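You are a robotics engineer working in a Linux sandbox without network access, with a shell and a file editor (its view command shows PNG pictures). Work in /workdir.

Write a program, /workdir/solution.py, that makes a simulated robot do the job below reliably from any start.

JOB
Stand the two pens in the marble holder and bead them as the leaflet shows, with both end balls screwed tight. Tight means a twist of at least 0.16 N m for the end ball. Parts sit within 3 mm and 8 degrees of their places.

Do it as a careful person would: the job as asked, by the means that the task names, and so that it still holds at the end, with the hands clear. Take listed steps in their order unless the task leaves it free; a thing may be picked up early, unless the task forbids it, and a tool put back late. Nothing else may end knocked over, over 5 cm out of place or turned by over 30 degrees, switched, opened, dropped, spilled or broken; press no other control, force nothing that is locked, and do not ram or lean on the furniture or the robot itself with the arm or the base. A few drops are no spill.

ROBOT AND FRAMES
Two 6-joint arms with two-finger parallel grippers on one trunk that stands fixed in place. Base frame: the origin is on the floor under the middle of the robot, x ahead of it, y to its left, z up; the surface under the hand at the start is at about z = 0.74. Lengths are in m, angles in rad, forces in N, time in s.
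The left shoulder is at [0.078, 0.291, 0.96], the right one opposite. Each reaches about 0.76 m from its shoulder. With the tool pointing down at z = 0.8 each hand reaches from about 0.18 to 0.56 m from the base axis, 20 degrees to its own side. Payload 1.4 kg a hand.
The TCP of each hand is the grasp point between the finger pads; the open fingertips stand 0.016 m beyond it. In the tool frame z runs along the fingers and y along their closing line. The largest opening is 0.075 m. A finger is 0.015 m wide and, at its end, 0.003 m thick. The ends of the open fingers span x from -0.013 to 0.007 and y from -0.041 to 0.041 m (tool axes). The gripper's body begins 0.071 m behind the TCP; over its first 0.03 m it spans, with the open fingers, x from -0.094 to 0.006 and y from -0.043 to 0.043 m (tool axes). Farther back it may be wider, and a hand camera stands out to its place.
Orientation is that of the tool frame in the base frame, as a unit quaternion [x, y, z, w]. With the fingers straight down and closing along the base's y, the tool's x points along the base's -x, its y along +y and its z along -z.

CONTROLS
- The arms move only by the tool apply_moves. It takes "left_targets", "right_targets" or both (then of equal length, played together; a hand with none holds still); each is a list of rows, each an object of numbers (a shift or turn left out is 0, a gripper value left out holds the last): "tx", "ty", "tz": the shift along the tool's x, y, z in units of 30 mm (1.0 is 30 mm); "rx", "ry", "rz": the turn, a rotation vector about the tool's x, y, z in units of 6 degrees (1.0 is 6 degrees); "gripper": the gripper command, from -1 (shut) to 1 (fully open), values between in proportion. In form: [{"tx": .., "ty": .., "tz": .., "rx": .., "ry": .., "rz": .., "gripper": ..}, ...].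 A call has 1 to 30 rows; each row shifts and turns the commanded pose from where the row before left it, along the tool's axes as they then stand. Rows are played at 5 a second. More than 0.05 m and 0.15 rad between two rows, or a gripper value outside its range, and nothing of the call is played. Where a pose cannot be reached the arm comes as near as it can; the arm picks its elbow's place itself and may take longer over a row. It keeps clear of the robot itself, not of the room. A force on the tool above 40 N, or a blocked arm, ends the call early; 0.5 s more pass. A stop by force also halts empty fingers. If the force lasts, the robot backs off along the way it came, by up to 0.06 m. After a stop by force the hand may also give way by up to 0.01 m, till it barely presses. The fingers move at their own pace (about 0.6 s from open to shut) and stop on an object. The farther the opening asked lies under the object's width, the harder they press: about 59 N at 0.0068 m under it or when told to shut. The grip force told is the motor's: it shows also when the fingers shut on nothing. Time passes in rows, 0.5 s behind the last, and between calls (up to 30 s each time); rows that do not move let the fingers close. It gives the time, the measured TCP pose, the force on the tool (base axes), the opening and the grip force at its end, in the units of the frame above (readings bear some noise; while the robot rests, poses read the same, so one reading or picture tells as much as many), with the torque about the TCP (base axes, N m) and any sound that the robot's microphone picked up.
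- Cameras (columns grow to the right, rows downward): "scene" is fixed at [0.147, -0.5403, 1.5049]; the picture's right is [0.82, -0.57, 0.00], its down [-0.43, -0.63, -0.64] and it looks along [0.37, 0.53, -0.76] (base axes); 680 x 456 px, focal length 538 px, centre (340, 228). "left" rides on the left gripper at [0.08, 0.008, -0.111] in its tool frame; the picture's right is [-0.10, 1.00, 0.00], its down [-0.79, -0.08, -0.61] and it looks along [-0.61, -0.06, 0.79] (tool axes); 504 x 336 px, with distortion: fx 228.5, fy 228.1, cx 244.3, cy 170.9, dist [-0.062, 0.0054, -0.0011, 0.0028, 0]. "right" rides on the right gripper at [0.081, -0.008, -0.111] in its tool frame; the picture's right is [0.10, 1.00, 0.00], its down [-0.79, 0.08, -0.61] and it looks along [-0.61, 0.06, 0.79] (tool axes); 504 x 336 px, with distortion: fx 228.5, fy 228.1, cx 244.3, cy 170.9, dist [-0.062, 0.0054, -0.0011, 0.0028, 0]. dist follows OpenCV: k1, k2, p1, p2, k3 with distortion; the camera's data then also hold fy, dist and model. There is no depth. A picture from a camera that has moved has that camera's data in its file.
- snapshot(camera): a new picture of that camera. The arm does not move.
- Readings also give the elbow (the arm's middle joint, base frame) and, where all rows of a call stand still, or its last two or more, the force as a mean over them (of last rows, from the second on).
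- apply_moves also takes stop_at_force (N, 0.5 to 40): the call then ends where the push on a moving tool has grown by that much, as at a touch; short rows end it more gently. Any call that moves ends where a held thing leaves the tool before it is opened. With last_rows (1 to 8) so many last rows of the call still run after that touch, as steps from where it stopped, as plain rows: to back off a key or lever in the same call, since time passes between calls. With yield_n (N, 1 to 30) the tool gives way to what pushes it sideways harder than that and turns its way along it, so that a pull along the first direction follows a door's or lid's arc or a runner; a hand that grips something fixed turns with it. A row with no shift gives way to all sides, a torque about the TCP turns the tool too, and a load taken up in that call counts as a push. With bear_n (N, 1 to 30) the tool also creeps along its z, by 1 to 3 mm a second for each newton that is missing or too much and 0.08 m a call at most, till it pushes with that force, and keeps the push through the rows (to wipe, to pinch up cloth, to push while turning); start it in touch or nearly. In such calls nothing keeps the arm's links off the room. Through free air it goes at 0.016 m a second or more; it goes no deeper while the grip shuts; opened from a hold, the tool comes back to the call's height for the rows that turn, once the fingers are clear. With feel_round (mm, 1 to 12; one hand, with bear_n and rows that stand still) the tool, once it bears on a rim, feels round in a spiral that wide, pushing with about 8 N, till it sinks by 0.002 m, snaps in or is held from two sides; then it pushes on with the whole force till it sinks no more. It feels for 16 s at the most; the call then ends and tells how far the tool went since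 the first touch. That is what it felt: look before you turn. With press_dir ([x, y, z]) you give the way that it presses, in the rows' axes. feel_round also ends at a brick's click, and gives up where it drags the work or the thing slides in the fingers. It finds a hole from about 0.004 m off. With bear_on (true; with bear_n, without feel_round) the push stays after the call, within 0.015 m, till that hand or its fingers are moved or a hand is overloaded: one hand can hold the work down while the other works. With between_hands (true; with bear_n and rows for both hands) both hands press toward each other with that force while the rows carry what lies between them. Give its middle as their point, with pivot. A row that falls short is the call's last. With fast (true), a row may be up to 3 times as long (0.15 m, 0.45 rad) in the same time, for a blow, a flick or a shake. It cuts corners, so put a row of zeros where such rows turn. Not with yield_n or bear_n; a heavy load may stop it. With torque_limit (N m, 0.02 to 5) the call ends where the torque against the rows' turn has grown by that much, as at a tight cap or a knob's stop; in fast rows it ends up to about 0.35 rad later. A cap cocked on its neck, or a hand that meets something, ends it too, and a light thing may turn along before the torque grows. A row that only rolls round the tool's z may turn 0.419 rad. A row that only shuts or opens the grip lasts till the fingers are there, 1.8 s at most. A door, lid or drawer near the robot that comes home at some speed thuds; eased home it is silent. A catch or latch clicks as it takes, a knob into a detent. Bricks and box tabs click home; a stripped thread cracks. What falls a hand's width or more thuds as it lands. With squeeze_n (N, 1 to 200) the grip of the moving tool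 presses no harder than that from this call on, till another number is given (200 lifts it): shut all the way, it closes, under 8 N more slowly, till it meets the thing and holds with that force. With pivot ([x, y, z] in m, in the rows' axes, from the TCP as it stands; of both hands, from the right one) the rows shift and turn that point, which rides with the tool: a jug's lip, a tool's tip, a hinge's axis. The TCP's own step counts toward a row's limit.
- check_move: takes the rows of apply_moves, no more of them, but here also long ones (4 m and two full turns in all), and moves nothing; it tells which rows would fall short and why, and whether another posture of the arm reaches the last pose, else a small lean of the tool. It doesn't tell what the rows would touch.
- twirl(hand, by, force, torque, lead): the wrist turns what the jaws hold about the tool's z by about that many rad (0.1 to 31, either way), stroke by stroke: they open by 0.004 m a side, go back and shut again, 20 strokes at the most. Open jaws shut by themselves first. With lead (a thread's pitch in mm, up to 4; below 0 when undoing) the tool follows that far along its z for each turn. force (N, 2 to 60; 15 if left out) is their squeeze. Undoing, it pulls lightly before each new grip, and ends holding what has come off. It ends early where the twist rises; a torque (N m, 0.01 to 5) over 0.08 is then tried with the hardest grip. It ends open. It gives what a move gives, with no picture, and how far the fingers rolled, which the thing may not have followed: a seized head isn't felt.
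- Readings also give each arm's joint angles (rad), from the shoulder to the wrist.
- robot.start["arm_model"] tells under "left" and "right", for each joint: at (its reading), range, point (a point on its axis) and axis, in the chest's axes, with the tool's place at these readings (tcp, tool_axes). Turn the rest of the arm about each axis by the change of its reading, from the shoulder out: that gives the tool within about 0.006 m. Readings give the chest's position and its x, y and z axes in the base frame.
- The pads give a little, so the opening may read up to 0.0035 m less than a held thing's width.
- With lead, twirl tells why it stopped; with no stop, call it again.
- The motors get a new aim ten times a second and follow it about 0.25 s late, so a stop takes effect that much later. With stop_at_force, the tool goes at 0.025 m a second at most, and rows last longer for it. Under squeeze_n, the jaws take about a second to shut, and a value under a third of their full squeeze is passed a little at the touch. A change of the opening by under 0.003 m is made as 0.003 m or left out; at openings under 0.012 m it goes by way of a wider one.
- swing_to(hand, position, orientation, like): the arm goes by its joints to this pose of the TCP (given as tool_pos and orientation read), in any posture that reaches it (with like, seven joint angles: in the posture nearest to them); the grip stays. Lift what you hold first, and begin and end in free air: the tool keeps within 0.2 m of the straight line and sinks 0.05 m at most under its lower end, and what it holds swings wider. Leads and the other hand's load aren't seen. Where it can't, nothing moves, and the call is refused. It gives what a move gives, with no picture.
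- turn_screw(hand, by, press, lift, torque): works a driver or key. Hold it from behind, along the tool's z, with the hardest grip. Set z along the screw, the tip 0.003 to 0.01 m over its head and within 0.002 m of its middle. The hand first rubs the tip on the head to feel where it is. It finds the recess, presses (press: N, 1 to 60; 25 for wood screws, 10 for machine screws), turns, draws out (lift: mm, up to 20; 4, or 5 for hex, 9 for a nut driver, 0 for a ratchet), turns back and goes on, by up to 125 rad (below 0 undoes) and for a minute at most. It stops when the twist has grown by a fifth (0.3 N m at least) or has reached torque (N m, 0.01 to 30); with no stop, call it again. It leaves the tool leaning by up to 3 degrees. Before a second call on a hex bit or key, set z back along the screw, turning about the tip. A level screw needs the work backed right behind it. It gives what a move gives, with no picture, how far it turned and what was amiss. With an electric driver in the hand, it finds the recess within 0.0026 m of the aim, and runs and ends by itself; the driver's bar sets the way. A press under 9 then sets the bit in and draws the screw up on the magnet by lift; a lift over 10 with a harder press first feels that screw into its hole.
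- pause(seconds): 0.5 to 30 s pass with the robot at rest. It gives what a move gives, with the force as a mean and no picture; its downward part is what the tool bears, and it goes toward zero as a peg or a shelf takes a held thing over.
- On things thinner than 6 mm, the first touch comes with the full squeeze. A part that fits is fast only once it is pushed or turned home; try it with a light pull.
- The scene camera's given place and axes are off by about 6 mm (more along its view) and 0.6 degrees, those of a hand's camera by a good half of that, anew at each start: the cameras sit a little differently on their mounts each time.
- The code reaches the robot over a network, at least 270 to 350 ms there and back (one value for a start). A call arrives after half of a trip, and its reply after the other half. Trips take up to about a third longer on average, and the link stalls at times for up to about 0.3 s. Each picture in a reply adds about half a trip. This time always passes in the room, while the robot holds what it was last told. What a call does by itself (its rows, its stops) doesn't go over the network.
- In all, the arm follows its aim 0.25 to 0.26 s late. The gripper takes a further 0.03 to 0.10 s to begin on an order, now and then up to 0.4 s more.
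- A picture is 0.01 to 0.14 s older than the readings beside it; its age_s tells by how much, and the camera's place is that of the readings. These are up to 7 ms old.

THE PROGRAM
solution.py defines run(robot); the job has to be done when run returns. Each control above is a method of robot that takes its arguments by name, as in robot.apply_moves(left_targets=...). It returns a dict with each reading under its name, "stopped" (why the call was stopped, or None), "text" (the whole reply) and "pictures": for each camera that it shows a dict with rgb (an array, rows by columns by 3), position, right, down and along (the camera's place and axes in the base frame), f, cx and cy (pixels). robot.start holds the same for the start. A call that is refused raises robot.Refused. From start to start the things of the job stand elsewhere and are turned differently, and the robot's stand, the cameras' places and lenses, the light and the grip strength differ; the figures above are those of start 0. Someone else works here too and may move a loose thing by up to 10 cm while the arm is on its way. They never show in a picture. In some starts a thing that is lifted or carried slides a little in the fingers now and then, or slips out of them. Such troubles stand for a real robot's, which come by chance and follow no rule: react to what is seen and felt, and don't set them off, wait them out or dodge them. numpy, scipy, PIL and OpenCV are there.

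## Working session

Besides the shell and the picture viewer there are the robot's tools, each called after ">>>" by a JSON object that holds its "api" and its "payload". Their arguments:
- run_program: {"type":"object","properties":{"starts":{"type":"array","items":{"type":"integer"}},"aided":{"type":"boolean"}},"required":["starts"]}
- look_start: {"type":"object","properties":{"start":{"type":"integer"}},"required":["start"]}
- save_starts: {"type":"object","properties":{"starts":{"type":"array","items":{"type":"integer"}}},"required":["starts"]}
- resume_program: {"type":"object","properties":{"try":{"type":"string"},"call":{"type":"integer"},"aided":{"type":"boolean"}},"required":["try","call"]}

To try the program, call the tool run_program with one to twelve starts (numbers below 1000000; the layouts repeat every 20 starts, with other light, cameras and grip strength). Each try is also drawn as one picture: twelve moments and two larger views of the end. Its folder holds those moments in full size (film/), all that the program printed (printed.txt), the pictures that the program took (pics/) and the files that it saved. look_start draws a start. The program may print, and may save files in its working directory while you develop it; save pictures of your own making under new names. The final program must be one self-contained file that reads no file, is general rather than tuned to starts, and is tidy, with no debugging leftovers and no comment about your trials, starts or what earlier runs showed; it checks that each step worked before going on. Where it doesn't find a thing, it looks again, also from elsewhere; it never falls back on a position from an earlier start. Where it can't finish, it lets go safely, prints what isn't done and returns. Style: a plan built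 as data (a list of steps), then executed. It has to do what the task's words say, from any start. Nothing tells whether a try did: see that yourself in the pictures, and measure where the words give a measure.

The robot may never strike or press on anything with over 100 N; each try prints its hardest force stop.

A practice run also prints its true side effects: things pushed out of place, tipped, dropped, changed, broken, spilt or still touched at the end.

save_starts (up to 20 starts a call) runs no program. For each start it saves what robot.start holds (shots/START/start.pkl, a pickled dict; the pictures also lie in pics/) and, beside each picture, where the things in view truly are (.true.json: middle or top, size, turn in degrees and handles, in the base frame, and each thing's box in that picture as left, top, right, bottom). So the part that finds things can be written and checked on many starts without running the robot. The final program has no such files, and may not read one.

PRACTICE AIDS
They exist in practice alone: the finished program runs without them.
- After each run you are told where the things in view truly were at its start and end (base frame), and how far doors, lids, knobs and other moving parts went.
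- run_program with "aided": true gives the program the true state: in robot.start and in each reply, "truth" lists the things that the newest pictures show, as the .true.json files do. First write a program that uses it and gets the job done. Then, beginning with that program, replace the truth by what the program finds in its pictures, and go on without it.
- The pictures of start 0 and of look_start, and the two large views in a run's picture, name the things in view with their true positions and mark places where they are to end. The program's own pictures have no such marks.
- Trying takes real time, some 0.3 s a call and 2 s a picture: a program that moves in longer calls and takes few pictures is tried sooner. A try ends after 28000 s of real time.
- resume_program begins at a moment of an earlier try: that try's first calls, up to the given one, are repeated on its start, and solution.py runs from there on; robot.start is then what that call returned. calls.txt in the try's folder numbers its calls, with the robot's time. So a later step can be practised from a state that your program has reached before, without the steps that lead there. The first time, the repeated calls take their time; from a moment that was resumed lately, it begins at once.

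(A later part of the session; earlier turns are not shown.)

```bash
cd /workdir; cat src/p5_plan.py
```

```text
# ----------------------------------------------------------------------------------------------
# Choosing poses
# ----------------------------------------------------------------------------------------------

HEADINGS, PITCHES = degrees_from(-180, 170, 10), degrees_from(-35, 50, 5)
ROD_IN_SIGHT = np.radians(-11)  # at a lower pitch, a held bead hides the rod from the hand's camera

# Poses of the left hand (x, y, z, then heading, pitch and roll in degrees); the right one mirrors them.
PARKED = (0.27, 0.40, 1.05, 10, 30, 0)
SURVEY = [(0.39, 0.29, 0.95, 5, 22, 0), (0.39, 0.32, 0.94, -70, 20, -5), (0.42, 0.08, 0.93, -105, 0, 15),
          (0.38, -0.04, 0.93, -45, 10, 0), (0.38, -0.02, 0.95, 0, 25, -5), (0.21, -0.07, 0.92, 10, 5, 5),
          (0.23, 0.13, 0.98, 10, 25, -5), (0.35, 0.12, 0.92, 55, -10, -20), (0.28, 0.07, 0.92, 5, 35, -20),
          (0.30, 0.28, 0.92, -45, -10, 25)]
UNKNOWN_TABLE = Box(np.array([0.5, 0.0, TABLE]), (0.35, 0.6, 0.12))

HOVER, NEAR = 0.06, 0.022
PEN_GRIP, PEN_OPENING, PEN_PITCHES = 0.033, 0.024, degrees_from(65, 85, 10)
PEN_HANG = PEN_GRIP - PEN_TIP
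NOMINAL_SPOT = np.array([0.0, 0.0, 0.011])
BALL_SPOT, BALL_OPENING = np.array([-0.001, 0.0, 0.009]), 0.027
BARREL_SPOT, BARREL_OPENING, HOLD_PITCHES = np.array([-0.001, 0.0, 0.0115]), 0.026, degrees_from(66, 74, 4)
LONGEST_STROKE, SHORTEST_STROKE = np.radians(130), np.radians(35)
HANDY, HOLDER_SHIFT = np.array([0.34, 0.0, TABLE]), 0.035


def posture(arm, x, y, z, heading, pitch, roll):
    axes = attitude(*np.radians([-arm.side * heading, pitch, -arm.side * roll]))
    return arm.joints_for(np.array([x, -arm.side * y, z]), axes)[0]


def rises(*heights):
    return np.array(heights)[:, None, None] * UP


def lift_from(place):
    """Shifts of a tool from where it grips a lying thing up to where it hovers."""
    return np.array([0, 0.005, NEAR, HOVER])[:, None, None] * way_up(place)


def approach(axes, length):
    """Shifts of a tool from where it grips back along its fingers."""
    return -np.array([0, 0.002, length / 2, length])[:, None, None] * axes[..., 2]


def bead_spot(pitch, height, shift):
    """Where in the tool frame to hold a bead whose middle is that high above the fingers' floor."""
    x = -0.001 + 0.003 * np.sin(pitch) + shift
    corner = np.where(pitch > 0, 0.006, -0.007)
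    depth = (height - 0.0018 - (corner - x) * np.sin(pitch)) / np.cos(pitch)
    return np.stack([x, 0 * x, 0.016 - np.minimum(depth, 0.007)], -1)


def barrel_grip(pitch):
    """Where along a standing pen to hold it, so that the fingers stay under the lowest bead."""
    return -0.017 + 0.043 * (pitch - HOLD_PITCHES[0])


def bead_opening(name):
    return KINDS[name].width + 0.009


def upright_attitudes(axes, axis):
    """The tool attitudes in which a thing, gripped with these axes, has its axis upright."""
    lean = np.cross(axis, UP)
    righted = turn(unit(lean) * np.arctan2(norm(lean), axis[2])) @ axes
    return turn(HEADINGS[:, None] * UP) @ righted


def pen_rating(axes, ways):
    """A held pen is best watched along the closing line of the fingers, and a little from above."""
    return 3 * dot(ways, np.cross(axes[:, 1], UP))**2 + 3 * (ways[:, 2] - 0.45)**2


def bead_rating(axes, ways):
    """A held bead is best watched from the side and a little from the front, past the finger."""
    ahead = np.cross(axes[:, 1], UP)
    azimuth = np.arccos(np.clip(dot(unit(ways * [1, 1, 0]), ahead), -1, 1))
    return 2 * np.minimum((azimuth - 0.95)**2, 0.15 + (azimuth - 1.9)**2) + 3 * (ways[:, 2] - 0.15)**2


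def longest_run(flags):
    """The first index and the length of the longest unbroken run of true flags."""
    edges = np.flatnonzero(np.diff(np.r_[0, flags, 0])).reshape(-1, 2)
    return max(((first, last - first) for first, last in edges), key=lambda run: run[1], default=(0, 0))


@dataclass
class Grasp:
    """How an arm takes a thing: the tool's axes, the gripped spot in the tool frame, the opening."""
    arm: Arm
    axes: np.ndarray
    spot: np.ndarray
    opening: float
    cost: float

    def tool_at(self, point):
        """Where the TCP is when the gripped spot is at this point."""
        return point - self.axes @ self.spot


@dataclass
class Screwing:
    """One hand's hold on a pen's barrel, and the stroke of the other one on the end ball."""
    hold: Grasp
    turner: Arm
    pitch: float
    headings: np.ndarray
    cost: float


@dataclass
class HolderShift:
    """A grasp, whose spot is the holder's middle, and the pose to which the holder is to be drawn."""
    grasp: Grasp
    pose: np.ndarray
    cost: float


def cheapest(options):
    """The option that costs least, or None if none can be done."""
    return min((option for option in options if np.isfinite(option.cost)),
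               key=lambda option: option.cost, default=None)


class Planner:
    """Tries out many poses of a hand and picks those with most room to limits and obstacles."""

    def __init__(self, motion, scene):
        self.motion, self.scene, self.arms = motion, scene, motion.arms
        self.begin_anew()

    def begin_anew(self):
        """Forget the postures that led to trouble, and the leeway given where nothing was in reach."""
        self.shunned, self.leeway = {arm: [] for arm in self.arms}, 0.0

    def costs(self, arm, points, axes, shifts, opening, obstacles):
        """For each tool pose a cost, infinite if it can't be taken at all of the shifts.

        The first shift may nearly touch; room at the second is rewarded. The other arm is parked.
        Postures like those in which something has just gone wrong cost more.
        """
        q, slack = arm.joints_for(points + shifts, axes)
        slack, other = slack.min(0), self.motion.other(arm)
        cost = np.full(len(axes), np.inf)
        free = np.flatnonzero(slack > 0.06)
        for part in np.array_split(free, len(free) // 60 + 1) if len(free) else ():
            room = arm.clearance(q[:, part], opening, obstacles)
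            own = arm.self_clearance(q[:, part], opening, other, posture(other, *PARKED)).min(0)
            lack = np.maximum(np.maximum(0.0005 - room.min(0), 0.002 - own), 0)
            cost[part] = np.where(lack > self.leeway, np.inf,
                                  2 * np.maximum(0.35 - slack[part], 0) + 3000 * np.maximum(0.015 - own, 0)**2
                                  + 150 * np.maximum(0.006 - room[1], 0) + 400 * lack)
        return cost + sum(0.6 * np.exp(-(norm(q[0] - bad) / 0.4)**2) for bad in self.shunned[arm])

    def table_grasps(self, arm, bead, place):
        """Grasps for a bead at a place, each with the index of its pitch."""
        heading, index, shift = grid(HEADINGS + heading_of(bead.axis), range(len(PITCHES)), [0, -0.0035, 0.0025])
        pitch = PITCHES[index]
        axes, opening = attitude(heading, pitch), bead_opening(bead.name)
        floor = self.scene.floor_at(place)
        spots = bead_spot(pitch, place[2] - (BOARD_TOP if floor == PEG_SHOULDER else floor), shift)
        cost = np.where(spots[:, 2] < 0.0148, 0, np.inf)
        for tried in (shift == 0, shift != 0):
            tried &= np.isfinite(cost)
            cost[tried] = self.costs(arm, place - dot(axes, spots[:, None])[tried], axes[tried],
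                                     lift_from(place), opening + 0.001, self.scene.obstacles(bead))
            if np.isfinite(cost[tried]).sum() > 60:
                cost[shift != 0] = np.inf
        eyes = place + NEAR * way_up(place) + dot(axes, (arm.mount()[0] - spots)[:, None])
        cost += 0.5 * np.any([box.hides(place, eyes) for box in self.scene.screens()], 0)
        cost += 100 * np.maximum(spots[:, 2] - 0.012, 0) + 0.4 * (pitch - 0.3)**2 + 200 * np.abs(shift)
        return [(Grasp(arm, axes[i], spots[i], opening, cost[i]), index[i]) for i in np.flatnonzero(np.isfinite(cost))]

    def threading_costs(self, arm, pen, name, axes, spot=NOMINAL_SPOT):
        """The costs of tool attitudes for lowering a bead onto a standing pen."""
        top = pen.at(ROD_END) + KINDS[name].foot * UP
        depth = pen.lowering(name)
        return self.costs(arm, top - axes @ spot, axes, rises(-depth, 0.002 - depth, 0.0, 0.03),
                          bead_opening(name), self.scene.obstacles(pen))

    def threading_pitches(self, pen, name):
        """For each arm and pitch, the cost of threading; less where there is a choice of headings."""
        costs = {}
        for arm in self.arms:
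            cost = self.threading_costs(arm, pen, name, attitude(*grid(HEADINGS, PITCHES)))
            cost = np.sort(cost.reshape(len(HEADINGS), -1), 0)
            costs[arm] = np.where(PITCHES > ROD_IN_SIGHT, cost[0] + 0.1 * np.minimum(cost[1:8], 1).sum(0), np.inf)
        return costs

    def bead_grasp(self, bead, place, threading):
        """A grasp of an upright bead with which it can be threaded, given the costs of that."""
        return cheapest(replace(grasp, cost=grasp.cost + later[index])
                        for arm, later in threading.items() if np.isfinite(later).any()
                        for grasp, index in self.table_grasps(arm, bead, place))

    def free_places(self, near, room, but):
        """Places on the bare table with room round them, handiest first."""
        points = area_grid(TABLE, np.array([[0.26, -0.3], [0.5, 0.3]]), 0.02).reshape(-1, 3)
        gap = np.min([box.distance(points + 0.008 * UP) for box in self.scene.obstacles(but)], 0)
        cost = norm((points - HANDY) * [2, 1, 1]) + 0.3 * norm(points - near) - 3 * np.minimum(gap, 0.06)
        free = self.scene.on_table(points, 0.06) & (gap > room)
        return points[free][np.argsort(cost[free])]

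    def transfer(self, bead, threading):
        """How to pick a bead up and where and how to set it down so that it is easier to thread.

        If it can't be stood upright in one go, it is laid so that this can be done next.
        """
        picks = [grasp for arm in self.arms for grasp, _ in self.table_grasps(arm, bead, bead.middle)]
        upright, best = replace(bead, axis=UP), (np.inf,)
        with self.scene.without(bead):
            for spot in self.free_places(bead.middle, 0.025, None)[:48:4] if picks else ():
                place = spot + (bead.kind.foot + 0.001) * UP
                later = self.bead_grasp(upright, place, threading)
                for arm in self.arms if later else ():
                    own = [grasp for grasp in picks if grasp.arm is arm]
                    puts = [grasp for grasp, _ in self.table_grasps(arm, upright, place)] if own else []
                    if puts:
                        best = min(best, self.best_pair(bead, own, puts, place, later.cost), key=lambda b: b[0])
                if best[0] < 1.5:
                    break
        return best[1:] if np.isfinite(best[0]) else None

    @staticmethod
    def best_pair(bead, picks, puts, place, later):
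        """The pick and the put, out of these, that leave a bead most nearly upright."""
        held = np.array([bead.axis @ grasp.axes for grasp in picks])
        axes = np.einsum("pij,gj->gpi", np.array([grasp.axes for grasp in puts]), held)
        tilt = np.arccos(np.clip(np.abs(axes[..., 2]) if bead.kind.mirrored else axes[..., 2], -1, 1))
        crosswise = np.abs(np.cross(unit((place - picks[0].arm.base) * [1, 1, 0]), axes)[..., 2])
        cost = np.where(tilt < 0.22, 4 * tilt, 5 + 2 * crosswise + 8 * np.abs(tilt - np.arccos(bead.axis[2])))
        cost += np.add.outer([grasp.cost for grasp in picks], [grasp.cost for grasp in puts]) / 2 + later / 2
        i, k = np.unravel_index(np.argmin(cost), cost.shape)
        return cost[i, k], picks[i], puts[k], place

    def pen_grasps(self, arm, pen):
        """Grasps of a lying pen's rod, with which it stands upright at one of the pens' pitches."""
        spin, pitch, depth = grid(HEADINGS, PEN_PITCHES, [0.011, 0.007, 0.003])
        axes = frame_along(pen.axis) @ attitude(spin, pitch)
        spots = np.stack([-0.001 + 0 * depth, 0 * depth, 0.016 - depth], -1)
        cost = self.costs(arm, pen.at(PEN_GRIP) - dot(axes, spots[:, None]), axes,
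                          lift_from(pen.at(PEN_GRIP)), PEN_OPENING, self.scene.obstacles(pen))
        cost += 60 * (0.011 - depth) + np.abs(axes[:, 2, 1]) + np.abs(pitch - PEN_PITCHES[1])
        return [(Grasp(arm, axes[i], spots[i], PEN_OPENING, cost[i]), pitch[i])
                for i in np.flatnonzero(np.isfinite(cost))]

    def insertion_costs(self, arm, hole, axes, spot=NOMINAL_SPOT):
        """The costs of tool attitudes for standing a pen in a hole and drawing the hand back."""
        grip = self.scene.hole(hole) + (STANDING + PEN_GRIP - HOLDER_TOP) * UP
        shifts = np.concatenate([approach(axes, 0.03), np.broadcast_to(rises(0.075), (1, len(axes), 3))])
        return self.costs(arm, grip - axes @ spot, axes, shifts, PEN_OPENING, self.scene.obstacles())

    def pen_grasp(self, pen, hole):
        options = []
        for arm in self.arms:
            later = self.insertion_costs(arm, hole, attitude(*grid(HEADINGS, PEN_PITCHES)))
            later = dict(zip(PEN_PITCHES, later.reshape(len(HEADINGS), -1).min(0)))
            options += [replace(grasp, cost=grasp.cost + later[pitch]) for grasp, pitch in self.pen_grasps(arm, pen)]
        return cheapest(options)

    def screwing(self, pen):
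        """The hold on a standing pen's barrel that leaves the other hand the longest stroke."""
        options, obstacles = [], self.scene.obstacles(pen)
        headings, pitches = degrees_from(-180, 175, 5), degrees_from(0, 60, 10)
        turning, (heading, slope) = attitude(*grid(headings, pitches)), grid(HEADINGS, HOLD_PITCHES)
        holding, along = attitude(heading, slope), barrel_grip(slope)
        ball, barrel = pen.at(BALL_LOOSE) - turning @ BALL_SPOT, pen.at(along[:, None]) - holding @ BARREL_SPOT
        for arm in self.arms:
            other = self.motion.other(arm)
            holds = self.costs(other, barrel, holding, approach(holding, 0.045), BARREL_OPENING, obstacles)
            holds += 3 * (HOLD_PITCHES.max() - slope)
            turns = self.costs(arm, ball, turning, rises(-0.004, -0.002, 0.03), BALL_OPENING, obstacles)
            able = np.flatnonzero(turns < 0.9)
            q = arm.joints_for(ball[able], turning[able])[0]
            for i in np.argsort(holds)[:min(30, np.isfinite(holds).sum()) if len(able) else 0]:
                free = np.zeros(len(turning), bool)
                free[able] = arm.self_clearance(q, BALL_OPENING, other, other.joints_for(barrel[i], holding[i])[0],
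                                                2 * BARREL_RADIUS) > 0.001
                hold = Grasp(other, holding[i], BARREL_SPOT, BARREL_OPENING, holds[i])
                for k, pitch in enumerate(pitches):
                    first, count = longest_run(free[k::len(pitches)])
                    spare = max(count - 1 - int(LONGEST_STROKE / np.radians(5)), 0)
                    run = slice(first + spare // 2, first + count - (spare + 1) // 2)
                    if count and np.ptp(headings[run]) > SHORTEST_STROKE:
                        cost = (hold.cost + 0.5 * pitch + 3 / np.ptp(headings[run]) - 0.02 * spare
                                + turns[k::len(pitches)][run].mean())
                        options.append(Screwing(hold, arm, pitch, headings[run][::-1], cost))
        return cheapest(options)

    def screwing_cost(self, pose):
        """How hard it will be to screw on both end balls with the holder at this pose."""
        with self.scene.finished(pose):
            return max(plan.cost if plan else np.inf for plan in map(self.screwing, self.scene.pens.values()))

    def holder_shift(self):
        """A grasp across the holder and a pose close by at which the hands get at the pens better."""
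        scene, now = self.scene, self.scene.holder_pose()
        obstacles = scene.obstacles(scene.holder, *(pen for pen in scene.pens.values() if pen.hole))
        side, pitch, along = grid([0, np.pi], degrees_from(-20, 70, 10), [0, -0.025, 0.025, -0.05, 0.05])
        axes = attitude(now[2] + side, pitch)
        spots = 0.01 * UP + along[:, None] * level(now[2])
        foot = np.stack(grid(np.linspace(-1, 1, 14), np.linspace(-1, 1, 7), [0]), -1) * HOLDER_HALF
        options = []
        for way, spin in zip(*grid(degrees_from(-60, 60, 30), degrees_from(-22, 22, 22))):
            shift = HOLDER_SHIFT * level(heading_of(HANDY - scene.holder.middle) + way)
            pose = now + np.r_[shift[:2], spin]
            swept = np.vstack([(now + share * (pose - now)) * [1, 1, 0] + [0, 0, TABLE + 0.008]
                               + foot @ turn((now[2] + share * spin) * UP).T for share in (0.5, 1)])
            if min(box.distance(swept).min() for box in obstacles) < 0.006 or not scene.on_table(swept, 0).all():
                continue
            later, change = self.screwing_cost(pose), turn(spin * UP)
            for arm in self.arms:
                cost = later + 10 * np.abs(along) + 0.4 * (pitch - 0.3)**2 + sum(
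                    self.costs(arm, scene.holder.middle + moved + spots @ skew.T, skew @ axes,
                               lift_from(scene.holder.middle), FULLY_OPEN, scene.obstacles(scene.holder)) / 2
                    for moved, skew in ((0, np.eye(3)), (shift, change)))
                i = np.argmin(cost)
                options.append(HolderShift(Grasp(arm, axes[i], -spots[i] @ axes[i], FULLY_OPEN, 0), pose, cost[i]))
        return cheapest(options)

    def viewpoints(self, arm, target, distances, pitches, ups, sides):
        """Free postures whose camera shows a target that far above the picture's middle, and their eyes."""
        heading, pitch, distance, up, side = grid(degrees_from(-150, 150, 15), np.radians(pitches), distances,
                                                  np.radians(ups), np.radians(sides))
        wanted = (up > 0.1) | (np.abs(side) < 0.2)
        axes, rays = attitude(heading, pitch)[wanted], unit(np.c_[np.tan(side), -np.tan(up), 1 + 0 * up])[wanted]
        point, lens = arm.mount()
        eyes = target - dot(axes, (rays @ lens.T)[:, None]) * distance[wanted, None]
        q, slack = arm.joints_for(eyes - axes @ point, axes)
        free = np.flatnonzero(slack > 0.12)
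        obstacles = self.scene.obstacles() + self.scene.keep_out
        free = free[arm.clearance(q[free], FULLY_OPEN, obstacles) > 0.018] if len(free) else free
        return q[free], eyes[free]

    def outlooks(self, target, distance, elevation, earlier, screens):
        """Arms and postures for a look down at a target from a side not yet tried, best first."""
        options = []
        for arm in self.arms:
            q, eyes = self.viewpoints(arm, target, distance * np.array([1, 1.25, 1.6, 2.1]),
                                      [-25, -10, 5, 20, 35, 50], [10, 24], [-22, 0, 22])
            ways = unit(eyes - target)
            cost = (2 * np.log(norm(eyes - target) / distance) + 2 * (np.arcsin(ways[:, 2]) - elevation)**2
                    + 0.1 * norm(q - arm.q) + sum(2 * np.exp(-norm(ways - way) / 0.5) for way in earlier)
                    + 2 * bool(len(arm.load)))
            for box in screens:
                cost += 10 * box.hides(target + 0.004 * UP, eyes)
            other = self.motion.other(arm)
            best = np.argsort(cost)[:40]
            best = best[arm.self_clearance(q[best], FULLY_OPEN, other, posture(other, *PARKED)) > 0.01]
            options += [(cost[i], arm, q[i]) for i in best[:3]]
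        return [option[1:] for option in sorted(options, key=lambda option: option[0])]

    def watched(self, grasp, attitudes, costs, place, target, rating):
        """The best attitude for holding a thing at a place, and some postures for watching the target.

        rating(axes, ways) tells how badly a hand in that attitude is seen from those directions.
        """
        arm, other = grasp.arm, self.motion.other(grasp.arm)
        q, eyes = self.viewpoints(other, target, [0.18, 0.2, 0.23, 0.27, 0.32], range(0, 81, 10), [3, 12], [-5, 5])
        ways = unit(eyes - target)
        in_line = np.abs(unit(ways * [1, 1, 0]) @ self.scene.holder.axes[:, 0]) > 0.93
        plain = 8 * (norm(eyes - target) - 0.18) + in_line + sum(
            3 * box.hides(target, eyes) for box in self.scene.screens() if box.distance(target) > 0.02)
        options = []
        for i in np.argsort(costs)[:np.isfinite(costs).sum()]:
            working = place - attitudes[i] @ grasp.spot + rises(-0.035, -0.012, 0.01, 0.03)[:, 0]
            working = arm.joints_for(working, attitudes[i])[0]
            cost = costs[i] + plain + rating(attitudes[i], ways)
            middles, radii = arm.balls(arm.true_chain(working.mean(0)), arm.width)
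            for middle, radius in zip(middles[radii > 0.0105], radii[radii > 0.0105]):
                cost += 5 * Box(middle, (0, 0, 0), radius=0.8 * radius).hides(target, eyes)
            options.append((costs[i] + 9, i, []))
            order = np.argsort(cost)[:np.count_nonzero(cost < min(options)[0] + 0.3)]
            for part in np.array_split(order, len(order) // 60 + 1) if len(order) else ():
                free = part[np.min([other.self_clearance(q[part], FULLY_OPEN, arm, at) for at in working], 0) > 0.01]
                if len(free):
                    options.append((cost[free[0]], i, free[:4]))
                    break
        if not options:
            raise NoRoom(f"the {arm.name} hand cannot get there the way it holds the part")
        _, best, posts = min(options)
        note("watched", _, costs[best], np.degrees(heading_of(attitudes[best][:, 1])) - 90, len(posts))
        return attitudes[best], q[posts]
```

```bash
cd /workdir; cat src/p4_scene.py | head -330
```

```text
# ----------------------------------------------------------------------------------------------
# The things on the table
# ----------------------------------------------------------------------------------------------

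@dataclass
class Kind:
    """A kind of bead: its profile (height and radius in mm, about its middle) and its tone."""
    profile: list
    tone: tuple
    wanted: int
    mirrored: bool = True

    def __post_init__(self):
        self.profile = np.array(self.profile + [(-h, r) for h, r in self.profile] * self.mirrored) / 1000
        self.foot, self.width = -self.profile[:, 0].min(), 2 * self.profile[:, 1].max() + 0.0006
        self.height = np.ptp(self.profile[:, 0])

    def rest_height(self, axis):
        """How high above the floor the middle lies when the axis points this way."""
        rise = axis[..., 2:]
        return (np.sqrt(np.maximum(1 - rise**2, 0)) * (self.profile[:, 1] + 0.0003)
                - rise * self.profile[:, 0]).max(-1)


ROUND = [(8, 4), (6, 6.4), (3, 8.4), (0, 8.7)]
HEXAGON = [(8, 4.3), (3, 9.1)]
DISC = [(4, 6.3), (2, 8.2), (0, 8.4)]
BALL = [(7.2 * np.sin(a), 7.2 * np.cos(a)) for a in degrees_from(-15, 90, 15)] + [(-10.5, 3.7)]
KINDS = {
    "pink round": Kind(ROUND, (0.28, 0.22, 0.01), 2),
    "white disc": Kind(DISC, (-0.10, 0.14, 0.17), 2),
    "green melon": Kind([(8, 4), (6, 7.2), (3, 9.2), (0, 9.6)], (-0.25, -0.16, -0.02), 1),
    "teal round": Kind(ROUND, (-0.81, 0.03, -0.14), 1),
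    "yellow hexagon": Kind(HEXAGON, (0.07, -0.59, 0.01), 1),
    "brown barrel": Kind([(8, 5.4), (4, 7.1), (0, 7.6)], (0.34, -0.29, -0.26), 1),
    "orange hexagon": Kind(HEXAGON, (0.40, -0.39, -0.07), 1),
    "end ball": Kind(BALL, (0.19, -0.47, -0.17), 2, mirrored=False),
    "red hexagon": Kind(HEXAGON, (1.08, 0.19, -0.26), 1),
    "blue round": Kind(ROUND, (-0.34, 0.51, -0.17), 1),
    "black disc": Kind(DISC, (0.0, 0.10, -0.35), 1),
}
WHITE, GREY = ((-0.12, 0.16, 0.10), (0.09, 0.10, 0.10)), ((-0.12, 0.24, -0.10), (0.09, 0.12, 0.12))
STEEL, MARBLE_LIGHTNESS = np.array([-0.5, 0.87, 0.0]), 0.1
PEN_TONES = {"gold": ((0.15, -0.55, -0.12), (0.14, 0.18, 0.25)),
             "purple": ((0.22, 0.52, -0.13), (0.2, 0.2, 0.25))}

HOLDER_HALF, HOLDER_TOP, HOLE_OFFSET, HOLE_RADIUS = (0.065, 0.03, 0.028), 0.796, 0.035, 0.006
BOARD_HALF, BOARD_TOP, PEG_SHOULDER, PEG_TOP = (0.115, 0.052, 0.005), 0.75, 0.755, 0.762
PEGS = np.stack(grid([-0.09, -0.03, 0.03, 0.09], [-0.028, 0.028], [0.0]), -1)
LEAFLET_HALF, LEAFLET_LEAN = (0.002, 0.21, 0.15), np.radians(26.5)
REST_HEIGHT, KIT_HEIGHT, KIT_BEGINS = 0.015, 0.07, -0.3

# Along a pen, from its middle towards the rod's end.
PEN_TIP, CONE_END, COLLAR, ROD_END = -0.081, -0.067, 0.009, 0.081
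BALL_LOOSE, BALL_TIGHT, THREAD_TURNS = 0.0865, 0.0835, 6.0
BARREL_RADIUS, ROD_RADIUS = 0.0055, 0.0015
ON_REST, ON_TABLE, STANDING = 0.758, TABLE + BARREL_RADIUS, 0.827
HOLE_DEPTH = HOLDER_TOP - STANDING - PEN_TIP


@dataclass(eq=False)
class Bead:
    """A loose bead or end ball. Its axis runs through the hole; a ball's points away from the collar."""
    name: str
    mark: Mark
    axis: np.ndarray = field(default_factory=UP.copy)

    @property
    def kind(self):
        return KINDS[self.name]

    @property
    def middle(self):
        return self.mark.place

    def boxes(self):
        return [Box(self.middle, (0, 0, 0), radius=self.kind.width / 2)]


@dataclass(eq=False)
class Pen:
    """A pen. Its axis points to the rod's end; once it stands, it has a hole and takes beads."""
    name: str
    middle: np.ndarray
    axis: np.ndarray
    hole: int = None
    beads: list = field(default_factory=list)
    turns: float = 0.0

    def at(self, along):
        return self.middle + along * self.axis

    def stack_top(self):
        return COLLAR + sum(KINDS[name].height for name in self.beads if name != "end ball")

    def seats(self):
        """How far along the pen the middle of each of its beads lies."""
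        kinds = [KINDS[name] for name in self.beads]
        middles = COLLAR + np.cumsum([kind.height for kind in kinds]) - [kind.foot for kind in kinds]
        ball = np.interp(self.turns, [0, THREAD_TURNS], [BALL_LOOSE, BALL_TIGHT])
        return [ball if name == "end ball" else middle for name, middle in zip(self.beads, middles)]

    def lowering(self, name):
        """How far past the rod's end a bead's foot is brought before it is let go."""
        return 0.005 if name == "end ball" else min(0.028, ROD_END - self.stack_top() - 0.003)

    def boxes(self):
        parts = [(PEN_TIP + 0.005, COLLAR - 0.003, BARREL_RADIUS), (COLLAR, ROD_END, 0.003)]
        parts += [(COLLAR + 0.008, self.stack_top() - 0.006, 0.0105)] * bool(self.beads)
        parts += [(ROD_END, ROD_END + 0.006, 0.009)] * ("end ball" in self.beads)
        return [Box(self.at((low + high) / 2), (0, 0, abs(high - low) / 2), frame_along(self.axis), radius)
                for low, high, radius in parts]

    def stations(self):
        """Where along the pen its outline can be seen, with the radius there."""
        first = HOLDER_TOP - STANDING if self.hole else PEN_TIP
        along = np.arange(first + 0.002, (COLLAR if "end ball" in self.beads else ROD_END) - 0.001, 0.002)
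        along = along[(along < COLLAR - 0.001) | (along > self.stack_top() + 0.002)]
        radius = np.interp(along, [PEN_TIP, CONE_END, COLLAR, COLLAR + 0.0001],
                           [0.001, BARREL_RADIUS, BARREL_RADIUS, ROD_RADIUS])
        return (np.r_[along, np.add.outer(self.seats(), [-0.001, 0, 0.001]).ravel()],
                np.r_[radius, np.repeat([KINDS[name].profile[:, 1].max() for name in self.beads], 3)])


def pen_outline(stations, middles, axes, eye):
    """Points and normals of a pen's outline, for one or many poses."""
    along, radius = (np.tile(values, 2)[:, None] for values in stations)
    side = unit(np.cross(axes, eye - middles))[..., None, :] * np.repeat([1, -1], len(along) // 2)[:, None]
    return middles[..., None, :] + along * axes[..., None, :] + radius * side, side


def rectangle_outline(half_x, half_y, height):
    points = [[x, y, height] for y in (half_y, -half_y) for x in np.linspace(-0.9, 0.9, 14) * half_x]
    points += [[x, y, height] for x in (half_x, -half_x) for y in np.linspace(-0.8, 0.8, 7) * half_y]
    return np.array(points), np.repeat([[0, 1, 0], [0, -1, 0], [1, 0, 0], [-1, 0, 0]], [14, 14, 7, 7], 0)


def placed(*outlines):
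    """A function that gives the points and normals of outlines for poses (x, y and yaw)."""
    points, normals = (np.vstack(part) for part in zip(*outlines))

    def at_poses(poses, _eye):
        axes = np.swapaxes(turn(poses[..., 2:] * UP), -1, -2)
        return (poses * [1, 1, 0])[..., None, :] + points @ axes, normals @ axes
    return at_poses


HOLDER_OUTLINE = placed(rectangle_outline(*HOLDER_HALF[:2], HOLDER_TOP), *(
    (HOLE_RADIUS * circle(12) + [x, 0, HOLDER_TOP], circle(12)) for x in (HOLE_OFFSET, -HOLE_OFFSET)))
BOARD_OUTLINE = placed(rectangle_outline(*BOARD_HALF[:2], BOARD_TOP))
LEAFLET_OUTLINE = placed(
    (np.linspace([0, -0.2, TABLE], [0, 0.2, TABLE], 40), np.tile([-1, 0, 0], (40, 1))),
    *((np.linspace([0, y, TABLE], [0.1 * np.tan(LEAFLET_LEAN), y, TABLE + 0.1], 10), np.tile([0, y, 0], (10, 1)))
      for y in (LEAFLET_HALF[1], -LEAFLET_HALF[1])))


def fit_outline(views, outline, start, steps, screens=(), first=2, paired=False):
    """The pose at which outline(poses, eye) fits the pictures best, and how well it does."""
    shown = [(view, view.shows(outline(np.array(start), view.eye)[0], screens)) for view in views]
    shown = [(view, seen) for view, seen in shown if seen.mean() > 0.2]
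    if not shown:
        return np.array(start), 0.0
    best = start
    for gap, scale, reach in ((1.5, 1.0, first), (1.0, 0.3, 2)):
        best, fit = climb(lambda poses: sum(edge_score(view, *outline(poses, view.eye), gap, seen, paired)
                                            for view, seen in shown), best, np.multiply(steps, scale), 2, reach)
    return best, fit / sum(seen.mean() for _, seen in shown)


def box_round(patch, height):
    """The smallest box of a given height that stands on the table round a patch of points."""
    middle, size, angle = cv2.minAreaRect(patch)
    return Box(np.r_[middle, TABLE], np.r_[np.divide(size, 2), height], turn(np.radians(angle) * UP))


def tone_miss(tones, kind):
    """How unlike a kind these tones are, in standard deviations."""
    spread = np.r_[0.05 + 0.12 * np.abs(kind.tone[:2]), 0.06]
    return norm((tones - kind.tone) / spread)


class Scene:
    """What is where, as far as the pictures have shown it."""

    def __init__(self, calibration):
        self.calibration = calibration
        self.holder = self.leaflet = self.table = None
        self.boards, self.kit, self.beads, self.pens = [], [], [], {}
        self.decoys, self.keep_out = [], []

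    def holder_pose(self):
        return np.r_[self.holder.middle[:2], heading_of(self.holder.axes[:, 0])]

    def hole(self, side):
        return self.holder.middle + self.holder.axes @ [side * HOLE_OFFSET, 0, HOLDER_HALF[2]]

    def set_holder(self, pose):
        """Put the holder, and with it the pens that stand in it, at x, y and yaw."""
        self.holder = Box(np.r_[pose[:2], HOLDER_TOP - HOLDER_HALF[2]], HOLDER_HALF, turn(pose[2] * UP))
        for pen in self.pens.values():
            if pen.hole:
                pen.middle, pen.axis = self.hole(pen.hole) + (STANDING - HOLDER_TOP) * UP, UP.copy()

    def obstacles(self, *but):
        things = [thing for thing in self.beads + list(self.pens.values()) if thing not in but]
        pegs = [Box(board.middle + board.axes @ peg, (0, 0, PEG_TOP - board.middle[2] - 0.003), radius=0.003)
                for board in self.boards for peg in PEGS]
        return ([box for box in (self.holder, self.leaflet) if box and box not in but] + self.boards + pegs
                + self.kit + [box for thing in things for box in thing.boxes()])

    @contextmanager
    def without(self, bead):
        """The scene as it will be once a bead has been picked up."""
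        beads, self.beads = self.beads, [other for other in self.beads if other is not bead]
        try:
            yield
        finally:
            self.beads = beads

    @contextmanager
    def finished(self, pose):
        """The scene as it will be with both pens standing beaded, and the holder at this pose."""
        holder, pens = self.holder, self.pens
        self.pens = {name: Pen(name, UP, UP, hole, ["pink round"] * 4 + ["end ball"])
                     for name, hole in zip(PEN_TONES, (1, -1))}
        self.set_holder(pose)
        try:
            yield
        finally:
            self.holder, self.pens = holder, pens

    def screens(self, *but):
        """The boxes that may hide something lying on the table."""
        return [box for box in (ROBOT_STAND, self.holder, self.leaflet) if box] + [
            box for pen in self.pens.values() if pen.hole and pen not in but for box in pen.boxes()]

    def floor_at(self, point):
        """The height on which a bead at this place rests."""
        if self.holder.distance(np.r_[point[:2], self.holder.middle[2]]) < 0:
            return HOLDER_TOP
        for board in self.boards:
            local = (point - board.middle) @ board.axes * [1, 1, 0]
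            if (np.abs(local) - BOARD_HALF < 0.004).all():
                return PEG_SHOULDER if norm(PEGS - local).min() < 0.008 else BOARD_TOP
        return TABLE

    def find_holder(self, views, area=WORK_AREA):
        """Look for the holder's white top with its two dark holes."""
        points = area_grid(HOLDER_TOP, area)
        tones = tone_map(views, points)
        dent = np.clip(tones[..., 2] - cv2.medianBlur(np.ascontiguousarray(tones[..., 2]), 5)
                       + tones[..., 2] - cv2.GaussianBlur(tones[..., 2], (0, 0), 5), -0.2, 0)
        template = frame_template(*HOLDER_HALF[:2], 0.005) + [(1, 0, 0, *HOLDER_HALF[:2])] + [
            (-0.5, x, 0, 0.004, 0.004) for x in (HOLE_OFFSET, -HOLE_OFFSET)]
        yaws = degrees_from(-90, 85, 5) + (self.holder_pose()[2] if self.holder else 0)
        starts = [np.r_[place[:2], yaw] for place, yaw, _ in matches(
            likeness(tones, *WHITE) + 4 * dent, points, template, yaws, 4)]
        starts += [self.holder_pose()] if self.holder else []
        fits = [fit_outline(views, HOLDER_OUTLINE, start, [0.002, 0.002, 0.03]) for start in starts]
        pose, fit = max(fits, key=lambda fit: fit[1])
        note("holder", pose, *[f[1] for f in fits])
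        if fit > 0.25:
            self.set_holder(pose)
        return fit > 0.25

    def track_holder(self, view, least=0.27):
        """Where a picture shows the holder, or None if it does not fit that well near where it was."""
        start = self.holder_pose()
        screens = [box for pen in self.pens.values() if pen.hole for box in pen.boxes()[1:]]
        pose, fit = fit_outline([view], HOLDER_OUTLINE, start, [0.0012, 0.0012, 0.015], screens, 3)
        note("track", (pose - start) * 1e3, fit)
        return pose if fit > least else None

    def find_furnishing(self, views):
        """The leaflet, the boards, the table's edge and other kit: what is only to be avoided."""
        points = area_grid(BOARD_TOP)
        tones = tone_map(views, points, self.screens())
        template = [(1, 0.012, 0, 0.012, 0.21), (-1, -0.012, 0, 0.012, 0.21),
                    (-0.3, 0.01, 0.235, 0.01, 0.015), (-0.3, 0.01, -0.235, 0.01, 0.015)]
        foot, yaw, score = matches(likeness(tones, *WHITE), points, template, degrees_from(-45, 45, 1.5))[0]
        if score > 0.25:
            pose = fit_outline(views, LEAFLET_OUTLINE, np.r_[foot[:2] + 0.01 * level(yaw)[:2], yaw],
                               [0.002, 0.004, 0.01], self.screens(), 3)[0]
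            axes = turn(pose[2] * UP) @ turn([0, LEAFLET_LEAN, 0])
            self.leaflet = Box(np.r_[pose[:2], TABLE] + axes @ (LEAFLET_HALF * np.array([1, 0, 1])),
                               LEAFLET_HALF, axes)
        self.find_boards(views, tones, points)
        wood = (norm(tones[..., :2]) < 0.08) & (tones[..., 2] > -0.2) & tones.any(-1)
        self.table = box_round(np.vstack(patches(smoothed(wood, cv2.MORPH_OPEN, 7), points, 0.006)), 0.1)
        coloured = (norm(tones[..., :2]) > 0.16) & (norm(tones[..., :2] - GREY[0][:2]) > 0.2)
        coloured &= self.on_table(points, 0.01) & (self.leaflet_gap(points) > 0.03)
        for board in self.boards:
            coloured &= board.distance(points) > 0.002
        coloured = smoothed(smoothed(coloured, cv2.MORPH_OPEN, 3), cv2.MORPH_CLOSE, 5)
        self.kit = [box_round(patch, KIT_HEIGHT) for patch in patches(coloured, points, 0.0015)
                    if patch[:, 1].min() < KIT_BEGINS]
        self.kit += [box_round(patch, REST_HEIGHT) for patch in patches(
            smoothed(coloured, cv2.MORPH_OPEN, 13), points, 0.0015) if patch[:, 1].min() > KIT_BEGINS]

    def find_boards(self, views, tones, points):
        self.boards = []
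        for place, yaw, score in matches(likeness(tones, *GREY), points, frame_template(*BOARD_HALF[:2], 0.005),
                                         degrees_from(-90, 88, 2), 6):
            if score > 0.2 and len(self.boards) < 2 and all(b.distance(place) > 0.05 for b in self.boards):
                pose = fit_outline(views, BOARD_OUTLINE, np.r_[place[:2], yaw], [0.002, 0.002, 0.02],
                                   self.screens(), 3)[0]
                self.boards.append(Box(np.r_[pose[:2], BOARD_TOP - BOARD_HALF[2]], BOARD_HALF, turn(pose[2] * UP)))

    def on_table(self, points, margin):
        return self.table.distance(points) < -margin

    def leaflet_gap(self, points):
        """How far in front of the leaflet, or beside it, the points lie."""
        if not self.leaflet:
            return np.inf
        local = (points - self.leaflet.middle) @ self.leaflet.axes
        return np.maximum(-local[..., 0], np.abs(local[..., 1]) - LEAFLET_HALF[1])

    def find_pen(self, name, views, area=WORK_AREA, known=None):
        """Look for a pen that lies on the rest or on the table. Its axis may be known from before."""
        template = [(1, 0, 0, 0.032, 0.004), (-0.5, 0, 0.012, 0.032, 0.003), (-0.5, 0, -0.012, 0.032, 0.003)]
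        found = []
        for height in (ON_REST, ON_TABLE):
            points = area_grid(height, area)
            evidence = likeness(tone_map(views, points, self.screens()), *PEN_TONES[name])
            if height == ON_TABLE:
                for box in self.kit:
                    evidence[box.distance(points) < 0] = 0
```

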